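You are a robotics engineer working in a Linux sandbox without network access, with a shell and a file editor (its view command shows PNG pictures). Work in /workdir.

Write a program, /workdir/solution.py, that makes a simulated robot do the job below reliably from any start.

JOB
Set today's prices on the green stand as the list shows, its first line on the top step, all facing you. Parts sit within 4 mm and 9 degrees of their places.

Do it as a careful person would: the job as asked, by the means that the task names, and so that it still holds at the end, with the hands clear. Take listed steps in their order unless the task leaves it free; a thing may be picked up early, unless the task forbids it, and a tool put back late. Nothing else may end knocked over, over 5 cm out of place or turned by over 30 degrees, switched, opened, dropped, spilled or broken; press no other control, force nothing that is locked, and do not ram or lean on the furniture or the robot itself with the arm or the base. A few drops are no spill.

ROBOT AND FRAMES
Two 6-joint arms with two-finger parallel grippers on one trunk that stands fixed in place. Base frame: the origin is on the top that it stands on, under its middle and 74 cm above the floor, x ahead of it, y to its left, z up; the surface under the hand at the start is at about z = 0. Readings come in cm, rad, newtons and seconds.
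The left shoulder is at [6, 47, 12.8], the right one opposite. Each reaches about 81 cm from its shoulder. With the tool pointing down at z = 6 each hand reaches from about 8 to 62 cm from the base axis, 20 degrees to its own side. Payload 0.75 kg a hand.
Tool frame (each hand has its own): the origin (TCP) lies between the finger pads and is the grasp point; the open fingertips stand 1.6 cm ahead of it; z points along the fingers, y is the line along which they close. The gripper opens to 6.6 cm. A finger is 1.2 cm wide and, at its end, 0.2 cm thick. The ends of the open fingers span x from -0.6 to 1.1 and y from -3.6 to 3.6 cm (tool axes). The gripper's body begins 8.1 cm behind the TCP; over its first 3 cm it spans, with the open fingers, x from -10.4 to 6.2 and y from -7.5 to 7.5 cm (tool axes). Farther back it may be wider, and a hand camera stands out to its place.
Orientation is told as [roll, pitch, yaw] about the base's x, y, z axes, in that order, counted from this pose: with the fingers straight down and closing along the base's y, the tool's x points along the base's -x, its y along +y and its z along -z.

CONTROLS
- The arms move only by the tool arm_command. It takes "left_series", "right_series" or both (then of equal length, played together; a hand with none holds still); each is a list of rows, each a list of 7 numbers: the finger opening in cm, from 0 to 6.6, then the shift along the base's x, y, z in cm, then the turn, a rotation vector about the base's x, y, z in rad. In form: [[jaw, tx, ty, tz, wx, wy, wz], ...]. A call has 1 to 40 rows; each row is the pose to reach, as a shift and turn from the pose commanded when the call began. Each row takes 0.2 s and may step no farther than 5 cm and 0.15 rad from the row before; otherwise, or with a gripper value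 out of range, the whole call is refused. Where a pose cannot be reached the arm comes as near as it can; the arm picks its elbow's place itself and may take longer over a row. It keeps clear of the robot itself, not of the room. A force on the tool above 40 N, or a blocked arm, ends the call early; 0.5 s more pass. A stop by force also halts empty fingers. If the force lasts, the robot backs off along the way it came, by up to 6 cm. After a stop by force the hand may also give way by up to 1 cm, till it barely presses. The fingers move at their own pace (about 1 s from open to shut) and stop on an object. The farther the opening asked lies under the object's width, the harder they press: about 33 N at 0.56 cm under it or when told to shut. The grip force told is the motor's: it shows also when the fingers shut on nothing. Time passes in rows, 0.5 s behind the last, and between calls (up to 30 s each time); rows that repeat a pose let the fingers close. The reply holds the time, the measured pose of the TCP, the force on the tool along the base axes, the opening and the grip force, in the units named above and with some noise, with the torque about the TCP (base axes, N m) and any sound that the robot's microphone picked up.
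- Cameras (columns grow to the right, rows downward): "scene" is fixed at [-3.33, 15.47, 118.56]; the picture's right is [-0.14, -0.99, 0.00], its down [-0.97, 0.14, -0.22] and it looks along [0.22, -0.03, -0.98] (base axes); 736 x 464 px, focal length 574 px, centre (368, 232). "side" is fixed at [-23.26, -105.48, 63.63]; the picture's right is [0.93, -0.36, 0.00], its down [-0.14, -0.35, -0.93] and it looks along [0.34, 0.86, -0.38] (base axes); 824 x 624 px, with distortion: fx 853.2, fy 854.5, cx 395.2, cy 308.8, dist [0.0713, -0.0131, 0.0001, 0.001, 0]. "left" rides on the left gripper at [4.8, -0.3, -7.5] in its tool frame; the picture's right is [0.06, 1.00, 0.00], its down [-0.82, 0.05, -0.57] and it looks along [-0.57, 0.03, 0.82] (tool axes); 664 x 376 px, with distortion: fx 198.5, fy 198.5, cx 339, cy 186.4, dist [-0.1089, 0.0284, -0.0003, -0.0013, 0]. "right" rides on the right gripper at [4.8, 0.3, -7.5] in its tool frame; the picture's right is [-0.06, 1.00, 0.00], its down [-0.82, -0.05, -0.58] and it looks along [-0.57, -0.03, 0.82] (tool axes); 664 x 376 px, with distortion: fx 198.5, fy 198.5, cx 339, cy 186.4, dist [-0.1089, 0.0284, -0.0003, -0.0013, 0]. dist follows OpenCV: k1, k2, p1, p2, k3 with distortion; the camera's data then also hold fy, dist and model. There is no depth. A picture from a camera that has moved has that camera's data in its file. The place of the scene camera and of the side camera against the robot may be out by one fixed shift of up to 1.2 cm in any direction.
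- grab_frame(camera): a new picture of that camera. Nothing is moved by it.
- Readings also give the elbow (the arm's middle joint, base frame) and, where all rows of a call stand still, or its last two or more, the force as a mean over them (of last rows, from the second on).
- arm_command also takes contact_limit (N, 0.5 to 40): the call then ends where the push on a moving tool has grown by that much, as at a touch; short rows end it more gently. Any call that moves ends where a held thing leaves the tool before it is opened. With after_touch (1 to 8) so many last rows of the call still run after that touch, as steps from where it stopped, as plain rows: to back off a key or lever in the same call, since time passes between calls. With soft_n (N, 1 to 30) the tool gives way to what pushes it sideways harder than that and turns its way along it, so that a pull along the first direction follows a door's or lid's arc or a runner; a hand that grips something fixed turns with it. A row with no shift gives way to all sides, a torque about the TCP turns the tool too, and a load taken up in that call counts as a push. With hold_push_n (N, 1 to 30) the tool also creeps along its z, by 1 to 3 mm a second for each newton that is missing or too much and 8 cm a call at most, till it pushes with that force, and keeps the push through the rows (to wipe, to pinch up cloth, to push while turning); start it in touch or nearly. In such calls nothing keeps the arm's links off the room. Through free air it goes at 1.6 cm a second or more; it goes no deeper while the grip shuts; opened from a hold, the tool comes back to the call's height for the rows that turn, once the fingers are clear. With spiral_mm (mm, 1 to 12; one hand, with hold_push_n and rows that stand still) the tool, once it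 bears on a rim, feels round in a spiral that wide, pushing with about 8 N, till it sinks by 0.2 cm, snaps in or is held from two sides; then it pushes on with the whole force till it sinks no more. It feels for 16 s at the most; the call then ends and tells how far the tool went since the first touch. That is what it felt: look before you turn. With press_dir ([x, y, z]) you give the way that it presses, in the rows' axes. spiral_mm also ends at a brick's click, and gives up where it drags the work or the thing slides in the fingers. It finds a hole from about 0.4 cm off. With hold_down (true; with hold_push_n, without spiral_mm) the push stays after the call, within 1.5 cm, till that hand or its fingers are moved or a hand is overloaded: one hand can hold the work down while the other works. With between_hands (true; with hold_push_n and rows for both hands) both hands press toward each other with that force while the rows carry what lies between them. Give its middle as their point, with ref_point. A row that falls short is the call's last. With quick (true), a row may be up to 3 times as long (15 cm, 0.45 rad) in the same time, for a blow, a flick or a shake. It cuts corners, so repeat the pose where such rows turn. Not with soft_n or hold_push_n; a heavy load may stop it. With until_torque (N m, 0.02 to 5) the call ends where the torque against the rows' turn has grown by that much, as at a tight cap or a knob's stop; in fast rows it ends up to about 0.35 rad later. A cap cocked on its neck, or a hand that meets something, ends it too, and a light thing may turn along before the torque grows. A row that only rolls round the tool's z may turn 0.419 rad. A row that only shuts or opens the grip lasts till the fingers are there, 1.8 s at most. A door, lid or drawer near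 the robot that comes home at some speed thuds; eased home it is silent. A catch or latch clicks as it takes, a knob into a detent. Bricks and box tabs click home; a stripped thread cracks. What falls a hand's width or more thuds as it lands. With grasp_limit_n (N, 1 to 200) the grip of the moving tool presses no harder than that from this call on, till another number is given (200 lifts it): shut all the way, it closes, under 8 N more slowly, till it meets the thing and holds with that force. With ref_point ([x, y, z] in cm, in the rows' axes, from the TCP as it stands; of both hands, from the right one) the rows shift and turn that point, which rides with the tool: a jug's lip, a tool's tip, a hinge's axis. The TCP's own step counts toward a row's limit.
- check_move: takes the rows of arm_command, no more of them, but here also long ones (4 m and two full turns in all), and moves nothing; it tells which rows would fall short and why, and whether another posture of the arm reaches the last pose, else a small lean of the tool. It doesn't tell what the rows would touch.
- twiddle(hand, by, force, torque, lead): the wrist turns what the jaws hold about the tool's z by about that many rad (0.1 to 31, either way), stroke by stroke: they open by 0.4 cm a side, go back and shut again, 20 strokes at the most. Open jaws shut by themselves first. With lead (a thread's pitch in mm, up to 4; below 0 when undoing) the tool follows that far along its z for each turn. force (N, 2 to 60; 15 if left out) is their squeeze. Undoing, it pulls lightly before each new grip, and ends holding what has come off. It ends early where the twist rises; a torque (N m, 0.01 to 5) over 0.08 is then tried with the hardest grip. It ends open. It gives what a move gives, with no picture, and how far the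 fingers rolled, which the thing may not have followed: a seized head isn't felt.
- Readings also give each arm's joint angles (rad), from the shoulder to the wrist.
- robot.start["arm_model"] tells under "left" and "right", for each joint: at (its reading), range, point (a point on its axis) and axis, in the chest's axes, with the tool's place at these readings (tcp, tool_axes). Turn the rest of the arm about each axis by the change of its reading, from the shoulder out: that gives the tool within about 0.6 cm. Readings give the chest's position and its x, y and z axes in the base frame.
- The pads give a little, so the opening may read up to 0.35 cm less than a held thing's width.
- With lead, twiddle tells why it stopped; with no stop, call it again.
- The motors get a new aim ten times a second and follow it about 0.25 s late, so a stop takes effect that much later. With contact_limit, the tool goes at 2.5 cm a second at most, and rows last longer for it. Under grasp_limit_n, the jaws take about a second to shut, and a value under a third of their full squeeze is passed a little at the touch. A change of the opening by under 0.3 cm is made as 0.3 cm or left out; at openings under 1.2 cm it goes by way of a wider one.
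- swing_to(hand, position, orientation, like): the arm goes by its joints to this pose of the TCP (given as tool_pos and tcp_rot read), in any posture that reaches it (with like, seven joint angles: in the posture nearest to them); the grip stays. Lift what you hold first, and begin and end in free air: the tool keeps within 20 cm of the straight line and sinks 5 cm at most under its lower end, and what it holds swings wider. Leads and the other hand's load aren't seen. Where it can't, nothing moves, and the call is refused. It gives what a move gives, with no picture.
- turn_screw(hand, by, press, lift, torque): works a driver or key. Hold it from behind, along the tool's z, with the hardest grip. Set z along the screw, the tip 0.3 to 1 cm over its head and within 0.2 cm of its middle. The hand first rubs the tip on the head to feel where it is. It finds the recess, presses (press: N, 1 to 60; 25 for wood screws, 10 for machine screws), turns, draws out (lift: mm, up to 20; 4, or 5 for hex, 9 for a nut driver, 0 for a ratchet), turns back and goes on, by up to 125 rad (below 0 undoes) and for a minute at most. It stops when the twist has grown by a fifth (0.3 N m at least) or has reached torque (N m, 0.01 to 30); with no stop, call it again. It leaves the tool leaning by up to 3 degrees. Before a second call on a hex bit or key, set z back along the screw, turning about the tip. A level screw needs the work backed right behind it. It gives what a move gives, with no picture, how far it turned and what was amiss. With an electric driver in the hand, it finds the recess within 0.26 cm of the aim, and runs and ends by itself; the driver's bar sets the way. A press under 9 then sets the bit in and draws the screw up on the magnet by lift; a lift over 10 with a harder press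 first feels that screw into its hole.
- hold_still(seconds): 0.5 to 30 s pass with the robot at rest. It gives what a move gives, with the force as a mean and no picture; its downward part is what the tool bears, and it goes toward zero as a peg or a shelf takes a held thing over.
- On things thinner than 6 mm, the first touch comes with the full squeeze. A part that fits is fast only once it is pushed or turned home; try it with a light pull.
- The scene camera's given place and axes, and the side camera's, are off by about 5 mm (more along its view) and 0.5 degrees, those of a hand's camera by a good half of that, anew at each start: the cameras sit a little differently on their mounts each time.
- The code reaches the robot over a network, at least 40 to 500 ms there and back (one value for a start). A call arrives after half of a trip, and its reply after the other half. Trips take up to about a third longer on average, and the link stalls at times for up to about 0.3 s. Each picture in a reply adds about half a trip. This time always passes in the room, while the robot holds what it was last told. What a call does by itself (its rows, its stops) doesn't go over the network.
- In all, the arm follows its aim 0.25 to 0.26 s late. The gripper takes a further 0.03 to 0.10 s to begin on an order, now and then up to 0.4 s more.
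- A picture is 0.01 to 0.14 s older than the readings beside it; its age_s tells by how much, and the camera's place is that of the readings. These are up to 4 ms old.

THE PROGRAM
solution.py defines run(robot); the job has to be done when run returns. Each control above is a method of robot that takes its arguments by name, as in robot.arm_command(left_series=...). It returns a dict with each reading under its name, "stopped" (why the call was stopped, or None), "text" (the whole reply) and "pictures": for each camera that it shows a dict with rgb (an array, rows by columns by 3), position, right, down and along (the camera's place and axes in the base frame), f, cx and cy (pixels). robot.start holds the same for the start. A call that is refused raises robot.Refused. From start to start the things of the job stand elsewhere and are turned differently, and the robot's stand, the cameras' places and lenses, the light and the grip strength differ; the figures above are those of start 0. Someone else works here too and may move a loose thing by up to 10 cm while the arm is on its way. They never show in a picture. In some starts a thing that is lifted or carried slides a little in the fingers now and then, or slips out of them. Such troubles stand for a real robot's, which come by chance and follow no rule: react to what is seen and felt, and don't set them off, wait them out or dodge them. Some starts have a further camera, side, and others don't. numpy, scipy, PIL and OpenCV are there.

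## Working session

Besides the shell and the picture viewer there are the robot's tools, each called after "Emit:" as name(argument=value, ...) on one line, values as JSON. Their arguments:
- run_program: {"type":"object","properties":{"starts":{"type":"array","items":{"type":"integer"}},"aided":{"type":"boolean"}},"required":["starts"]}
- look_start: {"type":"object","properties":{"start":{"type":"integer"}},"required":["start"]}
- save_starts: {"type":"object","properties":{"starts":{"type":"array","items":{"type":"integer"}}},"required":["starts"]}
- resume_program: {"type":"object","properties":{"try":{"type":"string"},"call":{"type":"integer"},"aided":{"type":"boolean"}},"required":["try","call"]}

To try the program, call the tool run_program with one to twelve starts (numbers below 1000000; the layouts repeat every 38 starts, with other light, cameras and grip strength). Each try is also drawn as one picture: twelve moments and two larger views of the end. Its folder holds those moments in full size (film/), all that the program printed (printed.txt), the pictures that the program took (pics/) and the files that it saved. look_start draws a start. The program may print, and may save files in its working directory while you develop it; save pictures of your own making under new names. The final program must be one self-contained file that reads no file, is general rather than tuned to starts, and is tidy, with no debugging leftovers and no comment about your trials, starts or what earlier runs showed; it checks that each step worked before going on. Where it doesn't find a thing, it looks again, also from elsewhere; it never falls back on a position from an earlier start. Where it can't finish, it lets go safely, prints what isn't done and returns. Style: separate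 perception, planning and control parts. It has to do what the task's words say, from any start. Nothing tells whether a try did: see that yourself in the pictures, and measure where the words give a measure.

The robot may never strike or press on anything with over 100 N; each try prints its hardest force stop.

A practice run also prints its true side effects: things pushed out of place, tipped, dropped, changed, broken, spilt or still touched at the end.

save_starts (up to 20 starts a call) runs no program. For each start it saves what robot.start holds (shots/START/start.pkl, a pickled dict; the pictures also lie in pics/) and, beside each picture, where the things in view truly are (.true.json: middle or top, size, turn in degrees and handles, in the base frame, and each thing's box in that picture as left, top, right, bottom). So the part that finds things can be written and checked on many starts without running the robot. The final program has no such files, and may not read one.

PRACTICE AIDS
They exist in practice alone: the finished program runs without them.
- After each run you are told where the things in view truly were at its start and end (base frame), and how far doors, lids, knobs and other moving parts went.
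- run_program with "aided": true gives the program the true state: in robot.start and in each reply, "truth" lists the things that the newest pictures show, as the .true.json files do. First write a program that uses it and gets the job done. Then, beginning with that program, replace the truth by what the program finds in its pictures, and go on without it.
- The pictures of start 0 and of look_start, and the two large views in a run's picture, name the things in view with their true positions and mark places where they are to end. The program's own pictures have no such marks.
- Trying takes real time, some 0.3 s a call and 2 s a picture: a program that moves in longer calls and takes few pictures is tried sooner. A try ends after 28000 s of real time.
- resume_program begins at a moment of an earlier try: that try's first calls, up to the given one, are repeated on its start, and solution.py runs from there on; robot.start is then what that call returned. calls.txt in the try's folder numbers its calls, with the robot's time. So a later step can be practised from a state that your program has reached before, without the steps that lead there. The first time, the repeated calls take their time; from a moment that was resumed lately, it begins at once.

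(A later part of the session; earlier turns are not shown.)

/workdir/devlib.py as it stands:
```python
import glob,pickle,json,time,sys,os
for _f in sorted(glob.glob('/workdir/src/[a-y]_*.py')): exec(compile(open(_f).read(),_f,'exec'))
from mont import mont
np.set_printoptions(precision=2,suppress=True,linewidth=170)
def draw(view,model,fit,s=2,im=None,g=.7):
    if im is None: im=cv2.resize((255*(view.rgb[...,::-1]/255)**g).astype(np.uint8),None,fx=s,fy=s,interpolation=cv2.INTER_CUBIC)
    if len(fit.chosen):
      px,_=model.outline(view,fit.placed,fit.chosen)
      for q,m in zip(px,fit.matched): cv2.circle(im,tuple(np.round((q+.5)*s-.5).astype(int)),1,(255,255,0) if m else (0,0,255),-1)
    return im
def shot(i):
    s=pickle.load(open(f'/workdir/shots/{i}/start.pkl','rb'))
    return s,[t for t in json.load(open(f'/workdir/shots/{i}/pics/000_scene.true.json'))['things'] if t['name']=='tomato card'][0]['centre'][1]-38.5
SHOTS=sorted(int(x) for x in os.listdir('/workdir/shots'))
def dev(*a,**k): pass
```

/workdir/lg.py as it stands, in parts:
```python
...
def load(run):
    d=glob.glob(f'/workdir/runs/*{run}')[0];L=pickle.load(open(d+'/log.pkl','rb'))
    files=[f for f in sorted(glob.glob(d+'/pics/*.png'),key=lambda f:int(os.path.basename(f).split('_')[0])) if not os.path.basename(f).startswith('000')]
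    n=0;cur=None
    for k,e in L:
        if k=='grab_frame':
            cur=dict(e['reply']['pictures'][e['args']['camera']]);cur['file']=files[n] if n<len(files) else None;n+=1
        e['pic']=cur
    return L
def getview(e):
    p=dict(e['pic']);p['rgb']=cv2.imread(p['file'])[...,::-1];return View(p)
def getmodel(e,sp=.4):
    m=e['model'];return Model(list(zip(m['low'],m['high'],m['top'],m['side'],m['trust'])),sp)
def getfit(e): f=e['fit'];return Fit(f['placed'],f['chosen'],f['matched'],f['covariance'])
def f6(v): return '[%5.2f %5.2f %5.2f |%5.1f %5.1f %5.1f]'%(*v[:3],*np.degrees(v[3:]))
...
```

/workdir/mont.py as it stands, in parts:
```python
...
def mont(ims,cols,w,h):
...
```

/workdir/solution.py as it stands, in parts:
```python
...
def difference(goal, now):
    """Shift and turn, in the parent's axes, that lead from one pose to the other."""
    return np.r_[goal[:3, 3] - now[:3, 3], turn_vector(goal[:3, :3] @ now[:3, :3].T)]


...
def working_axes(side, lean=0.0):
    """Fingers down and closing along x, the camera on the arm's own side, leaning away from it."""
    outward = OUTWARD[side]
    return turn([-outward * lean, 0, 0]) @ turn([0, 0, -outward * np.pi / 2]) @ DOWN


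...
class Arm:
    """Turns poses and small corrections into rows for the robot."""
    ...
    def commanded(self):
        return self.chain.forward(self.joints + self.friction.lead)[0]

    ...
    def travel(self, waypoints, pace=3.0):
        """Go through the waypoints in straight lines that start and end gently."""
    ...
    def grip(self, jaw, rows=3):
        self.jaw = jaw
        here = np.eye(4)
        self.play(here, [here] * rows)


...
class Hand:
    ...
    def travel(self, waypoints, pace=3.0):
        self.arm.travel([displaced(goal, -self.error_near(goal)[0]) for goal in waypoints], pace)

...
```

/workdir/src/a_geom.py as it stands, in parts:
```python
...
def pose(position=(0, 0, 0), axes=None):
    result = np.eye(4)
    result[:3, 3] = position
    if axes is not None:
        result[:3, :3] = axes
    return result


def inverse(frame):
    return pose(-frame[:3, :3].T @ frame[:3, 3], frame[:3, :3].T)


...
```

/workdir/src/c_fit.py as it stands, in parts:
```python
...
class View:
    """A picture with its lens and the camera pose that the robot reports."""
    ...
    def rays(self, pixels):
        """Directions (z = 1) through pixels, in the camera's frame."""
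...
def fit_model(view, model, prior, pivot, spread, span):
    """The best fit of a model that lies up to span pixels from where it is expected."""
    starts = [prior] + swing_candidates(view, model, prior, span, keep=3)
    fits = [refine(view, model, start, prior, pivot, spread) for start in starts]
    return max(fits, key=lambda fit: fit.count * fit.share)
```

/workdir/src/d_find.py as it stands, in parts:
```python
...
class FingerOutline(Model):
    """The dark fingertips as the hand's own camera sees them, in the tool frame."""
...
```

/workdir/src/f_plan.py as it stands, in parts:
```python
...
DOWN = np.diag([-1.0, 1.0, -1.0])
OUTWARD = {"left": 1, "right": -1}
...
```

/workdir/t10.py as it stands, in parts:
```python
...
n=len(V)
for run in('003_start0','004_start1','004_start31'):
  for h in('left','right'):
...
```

```bash
cd /workdir && cat > t26.py <<'E'
from lg import *
L=load('007_start20');ims=[]
for i in (8,11,13):
    e=L[i][1];v=getview(e);r=[x for k,x in L[:i] if k=='arm_command'][-1]['reply'];s=e['side']
    R=pose(r[s+'_tool_pos'],Rotation.from_euler('xyz',r[s+'_tcp_rot']).as_matrix()@DOWN);M=FingerOutline(6.6)
    f=fit_model(v,M,inverse(inverse(R)@v.pose),np.zeros(3),[0.4, 0.4, 0.4, 0.005, 0.005, 0.005],20);ims.append(draw(v,M,f,1,g=.6))
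for i in (36,40,44):
    e=L[i][1];ims.append(draw(getview(e),getmodel(e),getfit(e),1,g=.6))
cv2.imwrite('v/a.png',mont(ims,2,664,376))
E
python t26.py; python lg.py 007_start1 1507 1522 look steer nudge; python - <<'E'
import sys;sys.path.insert(0,'/workdir')
from lg import *
L=load('007_start1');print(L[1518][1]['reply']['text'][:900] if L[1518][0]=='arm_command' else L[1517][1]['reply']['text'])
E
```

```text
1510 look l left ra n243 0.81 jump[-0.09 -0.12 -0.00 | -0.7  -0.1  -0.2] sp24
1511 steer [ 0.20  0.04 -4.44 |  0.4   1.5  -0.1]
1513 nudge w -31 59 123 16 -155 -39 | m -44 55 126 17 -157 -51 | s -4 4 0 1 0 -4 | p 2 14 5 1 6 2
1515 look l left ra n187 0.77 jump[ 0.03 -0.01  0.02 | -0.3  -0.1   0.2] sp24
1516 steer [ 0.15 -0.44 -0.09 |  0.3   0.3  -0.5]
1517 steer [ 0.15 -0.44 -3.49 |  0.3   0.3  -0.5]
1519 nudge w 16 87 84 3 -163 0 | m 13 60 56 7 -103 -5 | s 4 0 0 0 0 0 | p 2 14 5 1 6 2
time_s: 644.0
left_tool_pos: [15.73, 36.4, 6.87]
left_tcp_rot: [0.012, -0.079, -1.552]
left_wrist_force: [-0.3, -0.1, 2.1]
left_ft_torque: [0.06, 0.05, 0.03]
left_gripper_width: 2.4
left_finger_force: 0.1
left_joint angles: [0.763, -0.663, 0.0, 2.695, 0.054, 1.049, -0.813]
left_elbow: [-3.99, 56.5, 40.11]
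left hand out of reach, approached as far as the arm can: row 6 (row 6: the arm would meet the robot's body; short by 0.5 cm and 0.0 rad)
right_tool_pos: [24.29, -51.67, 27.49]
right_tcp_rot: [-0.033, -0.009, 1.598]
right_wrist_force: [-1.3, 0.0, -2.4]
right_ft_torque: [-0.01, -0.08, -0.03]
right_gripper_width: 2.4
right_finger_force: 0.1
right_joint angles: [-0.267, -0.565, 0.0, 1.932, 0.017, 1.747, -1.864]
right_elbow: [-4.71, -44.1, 41.32]
left joints allow a turn about the tool's z of: [0.0, -1.222]
chest position: [0.0, -0.02, 12.81]
chest axes: [[1.0, 0.0, 0.0], [0.0, 1.0, 0.0], [
```

View /workdir/v/a.png

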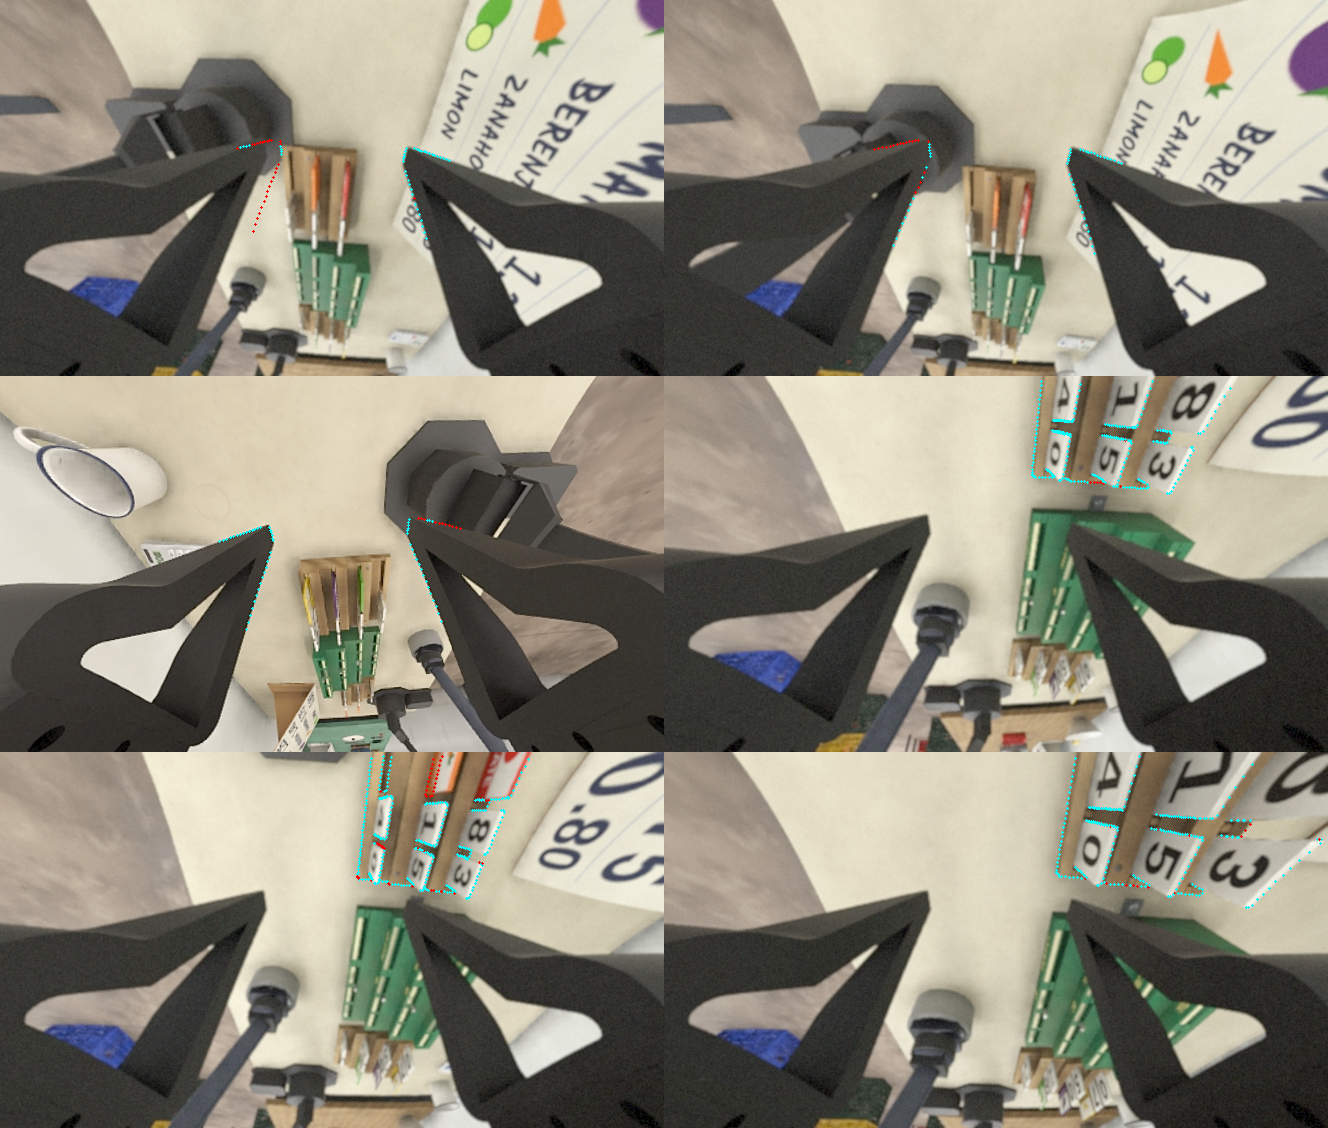

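```bash
cd /workdir && python - <<'E'
from lg import *
import collections
for r in ('003_start0','004_start1'):
    try: L=pickle.load(open(f'runs/{r}/log.pkl','rb'))
    except Exception as x: print(x);continue
    T=[e['reply'] for k,e in L if k=='check_move']
    if T: print(T[0].keys())
    for t in list(dict.fromkeys(t['text'] for t in T))[:4]: print(repr(t[:400]))
F=[]
for i in SHOTS:
    s=shot(i)[0]
    for h in OUTWARD:
        v=View(s['pictures'][h]);R=pose(s[h+'_tool_pos'],Rotation.from_euler('xyz',s[h+'_tcp_rot']).as_matrix()@DOWN);M=inverse(R)@v.pose
        d=M[:3,:3]@v.rays([v.centre[0],0]);F.append((v.focal[0],v.width,v.height,*M[:3,3],np.degrees(np.arctan2(d[0],d[2]))))
print(np.min(F,0),np.median(F,0),np.max(F,0))
E
grep -h -m3 -i "row" runs/004_start1/printed.txt | cut -c1-300
```

```text
Traceback (most recent call last):
  File "<stdin>", line 6, in <module>
ValueError: too many values to unpack (expected 2)
```

```bash
cd /workdir && python - <<'E'
from lg import *
import re
for r in ('003_start0','004_start1','004_start31'):
    L=pickle.load(open(f'runs/{r}/log.pkl','rb'))
    T=[str(e) for e in L if 'check_move' in str(e)[:200]]
    T=[t[t.index("'reply'") if "'reply'" in t else -500:] for t in T]
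    D={re.sub(r'[-\d.]+','',t):t for t in T}
    for t in list(D.values())[:4]: print(t[:450])
F=[]
for i in SHOTS:
    s=shot(i)[0]
    for h in OUTWARD:
        v=View(s['pictures'][h]);R=pose(s[h+'_tool_pos'],Rotation.from_euler('xyz',s[h+'_tcp_rot']).as_matrix()@DOWN);M=inverse(R)@v.pose
        d=M[:3,:3]@v.rays([v.centre[0],0]);F.append((v.focal[0],v.width,v.height,*M[:3,3],np.degrees(np.arctan2(d[0],d[2]))))
print(np.min(F,0),np.median(F,0),np.max(F,0))
E
```

```text
[198.5  664.   376.     4.6   -0.43  -7.58  10.42] [198.5  664.   376.     4.66  -0.11  -7.52  10.52] [198.5  664.   376.     4.77   0.22  -7.46  10.74]
```

```bash
cd /workdir && cat src/[a-h]_*.py > solution.py && cat >> solution.py <<'E'

def run(robot):
    arm=Arm(robot,'left');arm.jaw=2.4
    arm.travel([pose([18,34,18],working_axes('left'))])
    out=open('map.txt','w');seen=set()
    def ok(P):
        r=robot.check_move(left_series=[[2.4]+difference(P,arm.commanded()).tolist()]);t=r['text']
        key=''.join(c for c in t if c.isalpha())
        if key not in seen: seen.add(key);print(list(r),repr(t[:400]),file=out)
        return 'short by' not in t
    for x,z in ((15.8,5.4),(14.8,4.6),(21,6.6),(8.8,19)):
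        for lean in (-12,-6,0,6,12,20):
            lo,hi=26,50
            while hi-lo>.8:
                y=(lo+hi)/2
                if ok(pose([x,y,z],working_axes('left',np.radians(lean)))): lo=y
                else: hi=y
            print(x,z,lean,lo,file=out)
    out.close()
E
```

```text
(no output)
```

Emit:
run_program(starts=[1], aided=true)

```text
start 1: the program ran to its end; ended at 19 s after 121 calls; force stops 0; side effects: none; picture: runs/008_start1/film.png
truly, at the start (base frame, cm): tomato card middle [26.2, 43.5, 5.7], turned -90.0 degrees; number one tile middle [21.0, 36.5, 4.5], turned -90.0 degrees; number two tile middle [15.8, -11.5, 3.3], turned -90.0 degrees; number five tile middle [21.0, 31.5, 4.5], turned -90.0 degrees; aubergine card middle [26.2, -23.5, 5.7], turned -90.0 degrees; number one tile middle [21.0, -11.5, 4.5], turned -90.0 degrees; number four tile middle [15.8, 36.5, 3.3], turned -90.0 degrees; number zero tile middle [15.8, 31.5, 3.3], turned -90.0 degrees; carrot card middle [21.0, 43.5, 4.5], turned -90.0 degrees; number zero tile middle [15.8, -16.5, 3.3], turned -90.0 degrees; number seven tile middle [31.4, -16.5, 6.9], turned -90.0 degrees; number five tile middle [26.2, -11.5, 5.7], turned -90.0 degrees; lime card middle [21.0, -23.5, 4.5], turned -90.0 degrees; number zero tile middle [26.2, -16.5, 5.7], turned -90.0 degrees; number eight tile middle [26.2, 36.5, 5.7], turned -90.0 degrees; number zero tile middle [31.4, -11.5, 6.9], turned -90.0 degrees
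truly, at the end (base frame, cm): tomato card middle [26.2, 43.5, 5.7], turned -90.0 degrees; number one tile middle [21.0, 36.5, 4.5], turned -90.0 degrees; number two tile middle [15.8, -11.5, 3.3], turned -90.0 degrees; number five tile middle [21.0, 31.5, 4.5], turned -90.0 degrees; aubergine card middle [26.2, -23.5, 5.7], turned -90.0 degrees; number one tile middle [21.0, -11.5, 4.5], turned -90.0 degrees; number four tile middle [15.8, 36.5, 3.3], turned -90.0 degrees; number zero tile middle [15.8, 31.5, 3.3], turned -90.0 degrees; carrot card middle [21.0, 43.5, 4.5], turned -90.0 degrees; number zero tile middle [15.8, -16.5, 3.3], turned -90.0 degrees; number seven tile middle [31.4, -16.5, 6.9], turned -90.0 degrees; number five tile middle [26.2, -11.5, 5.7], turned -90.0 degrees; lime card middle [21.0, -23.5, 4.5], turned -90.0 degrees; number zero tile middle [26.2, -16.5, 5.7], turned -90.0 degrees; number eight tile middle [26.2, 36.5, 5.7], turned -90.0 degrees; number zero tile middle [31.4, -11.5, 6.9], turned -90.0 degrees
```

```bash
cd /workdir && cat runs/008_start1/map.txt | tr '\n' ';'
```

```text
['stopped', 'text', 'left hand would fall short', 'truth', 'pictures'] "left hand would fall short: row 1 (row 1: the arm would meet the robot's body; short by 2.2 cm and 0.035 rad; no clear posture reaches the last pose from here)";['stopped', 'text', 'every row is in reach', 'truth', 'pictures'] 'every row is in reach';['stopped', 'text', 'left hand would fall short', 'truth', 'pictures'] "left hand would fall short: row 1 (row 1: the arm would meet the robot's body; short by 1.0 cm and 0.017 rad; no clear posture reaches the last pose from here; it does with the tool turned by [0.0, 0.262, 0.052] rad about the base axes)";15.8 5.4 -12 36.5;15.8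 5.4 -6 36.5;15.8 5.4 0 35.75;15.8 5.4 6 35.75;15.8 5.4 12 35.0;15.8 5.4 20 35.0;14.8 4.6 -12 35.75;14.8 4.6 -6 35.75;14.8 4.6 0 35.0;14.8 4.6 6 35.0;14.8 4.6 12 34.25;14.8 4.6 20 32.75;21 6.6 -12 49.25;21 6.6 -6 49.25;21 6.6 0 49.25;21 6.6 6 49.25;21 6.6 12 49.25;21 6.6 20 49.25;8.8 19 -12 49.25;8.8 19 -6 49.25;8.8 19 0 49.25;8.8 19 6 49.25;8.8 19 12 49.25;['stopped', 'text', 'left hand would fall short', 'truth', 'pictures'] "left hand would fall short: row 1 (row 1: the arm would meet the robot's body; short by 1.4 cm and 0.035 rad; another posture of the arm reaches the last pose)";8.8 19 20 41.75;
```

```bash
cd /workdir && python - <<'E'
from lg import *
for r in ('006_start0','007_start1','007_start31','007_start20','007_start24'):
    L=load(r);sh=[t for t in L[0][1]['reply']['truth'] if t['name']=='tomato card'][0]['centre'][1]-38.5;E={'left':[],'right':[]}
    for k,e in L:
        if k=='arm_command': rp=e['reply']
        if k=='look' and 'rack' in e['name'] and e['opening']<1:
            s=e['side'];T=pose([21,33.5+sh,0] if s=='left' else [23.6,-23.5+sh,0])@inverse(e['mount']@e['fit']['placed'])
            E[s].append(difference(T,pose(rp[s+'_tool_pos'],Rotation.from_euler('xyz',rp[s+'_tcp_rot']).as_matrix()@DOWN)))
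    print(r,f6(np.mean(E['left'],0)),f6(np.mean(E['right'],0)))
E
cat src/[a-h]_*.py > solution.py && cat >> solution.py <<'E'

def run(robot):
    arm=Arm(robot,'left');out=open('map.txt','w')
    def ok(P,jaw): return 'short by' not in robot.check_move(left_series=[[jaw]+difference(P,arm.commanded()).tolist()])['text']
    for jaw,cases in ((2.4,[(z,l) for z in (4.5,5.5,6.5,7.5,8.5) for l in (-30,-15,0,12)]),(1.4,[(5.5,0),(6.5,0)]),(0,[(5.5,0)])):
        arm.jaw=jaw;arm.travel([pose([18,32,14],working_axes('left'))]);arm.grip(jaw)
        for z,lean in cases:
            lo,hi=33,43
            while hi-lo>.2:
                y=(lo+hi)/2
                if ok(pose([15.8,y,z],working_axes('left',np.radians(lean))),jaw): lo=y
                else: hi=y
            print(jaw,z,lean,round(lo,1),file=out)
    out.close()
E
```

```text
006_start0 [-0.45 -0.56  0.12 | -2.9  -0.6   0.5] [-0.09 -0.41  0.30 |  2.2   3.0  -1.8]
007_start1 [-0.04  0.12  0.07 | -1.1   0.8  -0.5] [ 0.08 -0.19  0.16 |  0.5   2.0  -2.9]
007_start31 [-0.05  0.14 -0.19 |  1.4  -0.5  -0.0] [-0.15  0.06  0.08 |  1.6   0.8  -0.1]
007_start20 [ 0.34  0.43 -0.20 |  3.7  -1.6  -2.7] [ 0.04 -0.13 -0.02 | -0.2  -0.1   1.0]
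007_start24 [-0.00  0.06  0.22 | -0.6   0.8  -1.1] [-0.10  0.13  0.28 |  1.0   0.7  -3.8]
```

Emit:
run_program(starts=[1], aided=true)

```text
start 1: the program ran to its end; ended at 27 s after 144 calls; force stops 0; side effects: none; picture: runs/009_start1/film.png
truly, at the start (base frame, cm): tomato card middle [26.2, 43.5, 5.7], turned -90.0 degrees; number one tile middle [21.0, 36.5, 4.5], turned -90.0 degrees; number two tile middle [15.8, -11.5, 3.3], turned -90.0 degrees; number five tile middle [21.0, 31.5, 4.5], turned -90.0 degrees; aubergine card middle [26.2, -23.5, 5.7], turned -90.0 degrees; number one tile middle [21.0, -11.5, 4.5], turned -90.0 degrees; number four tile middle [15.8, 36.5, 3.3], turned -90.0 degrees; number zero tile middle [15.8, 31.5, 3.3], turned -90.0 degrees; carrot card middle [21.0, 43.5, 4.5], turned -90.0 degrees; number zero tile middle [15.8, -16.5, 3.3], turned -90.0 degrees; number seven tile middle [31.4, -16.5, 6.9], turned -90.0 degrees; number five tile middle [26.2, -11.5, 5.7], turned -90.0 degrees; lime card middle [21.0, -23.5, 4.5], turned -90.0 degrees; number zero tile middle [26.2, -16.5, 5.7], turned -90.0 degrees; number eight tile middle [26.2, 36.5, 5.7], turned -90.0 degrees; number zero tile middle [31.4, -11.5, 6.9], turned -90.0 degrees
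truly, at the end (base frame, cm): tomato card middle [26.2, 43.5, 5.7], turned -90.0 degrees; number one tile middle [21.0, 36.5, 4.5], turned -90.0 degrees; number two tile middle [15.8, -11.5, 3.3], turned -90.0 degrees; number five tile middle [21.0, 31.5, 4.5], turned -90.0 degrees; aubergine card middle [26.2, -23.5, 5.7], turned -90.0 degrees; number one tile middle [21.0, -11.5, 4.5], turned -90.0 degrees; number four tile middle [15.8, 36.5, 3.3], turned -90.0 degrees; number zero tile middle [15.8, 31.5, 3.3], turned -90.0 degrees; carrot card middle [21.0, 43.5, 4.5], turned -90.0 degrees; number zero tile middle [15.8, -16.5, 3.3], turned -90.0 degrees; number seven tile middle [31.4, -16.5, 6.9], turned -90.0 degrees; number five tile middle [26.2, -11.5, 5.7], turned -90.0 degrees; lime card middle [21.0, -23.5, 4.5], turned -90.0 degrees; number zero tile middle [26.2, -16.5, 5.7], turned -90.0 degrees; number eight tile middle [26.2, 36.5, 5.7], turned -90.0 degrees; number zero tile middle [31.4, -11.5, 6.9], turned -90.0 degrees
```

```bash
cd /workdir && cat runs/009_start1/map.txt | tr '\n' ';'
```

```text
2.4 4.5 -30 37.5;2.4 4.5 -15 36.8;2.4 4.5 0 35.8;2.4 4.5 12 34.6;2.4 5.5 -30 37.5;2.4 5.5 -15 36.9;2.4 5.5 0 36.3;2.4 5.5 12 35.7;2.4 6.5 -30 37.5;2.4 6.5 -15 37.2;2.4 6.5 0 36.9;2.4 6.5 12 36.4;2.4 7.5 -30 37.5;2.4 7.5 -15 37.5;2.4 7.5 0 37.4;2.4 7.5 12 37.2;2.4 8.5 -30 37.5;2.4 8.5 -15 37.8;2.4 8.5 0 38.0;2.4 8.5 12 38.0;1.4 5.5 0 36.8;1.4 6.5 0 37.4;0 5.5 0 37.2;
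```

```bash
cd /workdir && ls && wc -l src/* && cat mkdev.sh && cat src/a_geom.py src/b_parts.py
```

```text
dev0.py
devlib.py
explib.py
lg.py
mkdev.sh
mkheld.py
mont.py
mv.py
pics
refit.py
rep.py
runs
shots
sl.py
solution.py
src
start0
strip.py
t1.py
t10.py
t11.py
t12.py
t13.py
t14.py
t15.py
t16.py
t17.py
t18.py
t19.py
t2.py
t20.py
t21.py
t22.py
t23.py
t24.py
t25.py
t26.py
t3.py
t4.py
t5.py
t6.py
t7.py
t8.py
t9.py
v
   54 src/a_geom.py
  102 src/b_parts.py
  241 src/c_fit.py
   84 src/d_find.py
   73 src/d_piece.py
  161 src/e_read.py
   81 src/f_plan.py
  176 src/g_arm.py
  187 src/h_hand.py
  121 src/i_job.py
   23 src/z_dev.py
 1303 total
cat src/[a-z]_*.py > solution.py
import copy
import itertools

import cv2
import numpy as np
from scipy.ndimage import gaussian_filter, gaussian_filter1d, maximum_filter1d
from scipy.optimize import linear_sum_assignment
from scipy.spatial.transform import Rotation


# =============================================================================
# Geometry (cm, rad; a pose is a 4 x 4 matrix)
# =============================================================================

def turn(vector):
    return Rotation.from_rotvec(vector).as_matrix()


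def turn_vector(matrix):
    return Rotation.from_matrix(matrix).as_rotvec()


def pose(position=(0, 0, 0), axes=None):
    result = np.eye(4)
    result[:3, 3] = position
    if axes is not None:
        result[:3, :3] = axes
    return result


def inverse(frame):
    return pose(-frame[:3, :3].T @ frame[:3, 3], frame[:3, :3].T)


def transform(frame, points):
    return np.asarray(points, float) @ frame[:3, :3].T + frame[:3, 3]


def difference(goal, now):
    """Shift and turn, in the parent's axes, that lead from one pose to the other."""
    return np.r_[goal[:3, 3] - now[:3, 3], turn_vector(goal[:3, :3] @ now[:3, :3].T)]


def displaced(frame, step):
    return pose(frame[:3, 3] + step[:3], turn(step[3:]) @ frame[:3, :3])


def raised(frame, height):
    return pose([0, 0, height]) @ frame


def unit(vectors):
    return vectors / (np.linalg.norm(vectors, axis=-1, keepdims=True) + 1e-12)


# =============================================================================
# The parts: sizes and rough colours of the pieces, the stand and the racks
#
# A fixture's frame has x from its front to its back and z up. A piece's frame sits in the middle
# of its foot, with y along its width and z up; its face looks along -x.
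# =============================================================================

TABLE = np.array([170.0, 155.0, 120.0])
GREEN = ((25, 80, 42), (20, 64, 34))
WOOD = ((125, 88, 48), (100, 68, 38))
CREAM = (200, 190, 140)
WHITE = (215, 208, 200)
PAPER = (215, 205, 185)

TILE_WIDTH, CARD_WIDTH, PIECE_HEIGHT, PIECE_THICKNESS = 4.0, 8.0, 6.0, 0.5
SLOT_GAP, SLOT_END_PLAY = 0.87, 0.2
ROW_PITCH = 5.2
STEPS = 4


class Piece:
    """A number tile or a produce card."""

    def __init__(self, width, colour=WHITE):
        self.width = width
        self.colour = np.array(colour, float)
        self.digit, self.legibility = None, 0.0
        self.low = np.array([-PIECE_THICKNESS / 2, -width / 2, 0])
        self.high = np.array([PIECE_THICKNESS / 2, width / 2, PIECE_HEIGHT])

    def box(self, foot=(0, 0, 0), trust=1.0):
        return self.low + foot, self.high + foot, self.colour, 0.68 * self.colour, trust

    def corners(self):
        return np.array(list(itertools.product(*zip(self.low, self.high))))


class Slot:
    """A pocket that holds one piece upright."""

    def __init__(self, fixture, row, column, mouth, width, depth):
        self.fixture, self.row, self.column = fixture, row, column
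        self.mouth, self.width, self.depth = np.array(mouth, float), width, depth
        self.floor = self.mouth - [0, 0, depth]
        self.piece = None
        self.trust = 1.0

    def __str__(self):
        return f"slot {self.column + 1} of step {self.row + 1} of the {self.fixture.name}"

    def seat(self):
        """The pose, in the base frame, of a piece that sits here."""
        return self.fixture.pose @ pose(self.floor)

    def opening(self):
        half = np.array([SLOT_GAP / 2, self.width / 2 + SLOT_END_PLAY, 0.005])
        shade = 0.22 * np.array(self.fixture.colour)
        return self.mouth - half, self.mouth + half, shade, shade, 0.5


class Fixture:
    """The stand or a rack."""

    def __init__(self, name, colour):
        self.name, self.colour = name, colour
        self.steps, self.marks, self.slots = [], [], []
        self.pose = None

    def model(self, without=None):
        contents = [slot.opening() if slot.piece in (None, without) else slot.piece.box(slot.floor, slot.trust)
                    for slot in self.slots]
        return Model(self.steps + self.marks + contents)


def make_stand():
    """Four steps, each with a card slot and three tile slots behind cream strips."""
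    stand = Fixture("green stand", GREEN[0])
    columns = ((8.5, CARD_WIDTH), (0.5, TILE_WIDTH), (-5.1, TILE_WIDTH), (-10.3, TILE_WIDTH))
    for row in range(STEPS):
        front, top = ROW_PITCH * row - 9.4, 2.0 + 2.2 * row
        stand.steps.append(([front, -14, 0], [min(front + ROW_PITCH, 9.4), 14, top], *GREEN, 1))
        for column, (y, width) in enumerate(columns):
            half = width / 2 + 0.09
            stand.marks.append(([front + 0.38, y - half, top], [front + 0.92, y + half, top + 0.03], CREAM, CREAM, 1))
            stand.slots.append(Slot(stand, row, column, [front + 1.6, y, top], width, 1.6))
    return stand


def make_rack(side):
    """Wooden steps, each with two tile slots and, at the outer end, a card slot."""
    rack = Fixture(side + " rack", WOOD[0])
    rows, outward = (3, 1) if side == "left" else (4, -1)
    columns = ((-7, TILE_WIDTH), (-2, TILE_WIDTH), (5, CARD_WIDTH))
    for row in range(rows):
        x, top = ROW_PITCH * (row - (rows - 1) / 2), 1.5 + 1.2 * row
        front, back = x - (2.7 if row else 1.6), x + (2.5 if row < rows - 1 else 1.6)
        rack.steps.append(([front, -10, 0], [back, 10, top], *WOOD, 1))
        for column, (y, width) in enumerate(columns):
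            rack.slots.append(Slot(rack, row, column, [x, outward * y, top], width, 1.2))
    return rack
```

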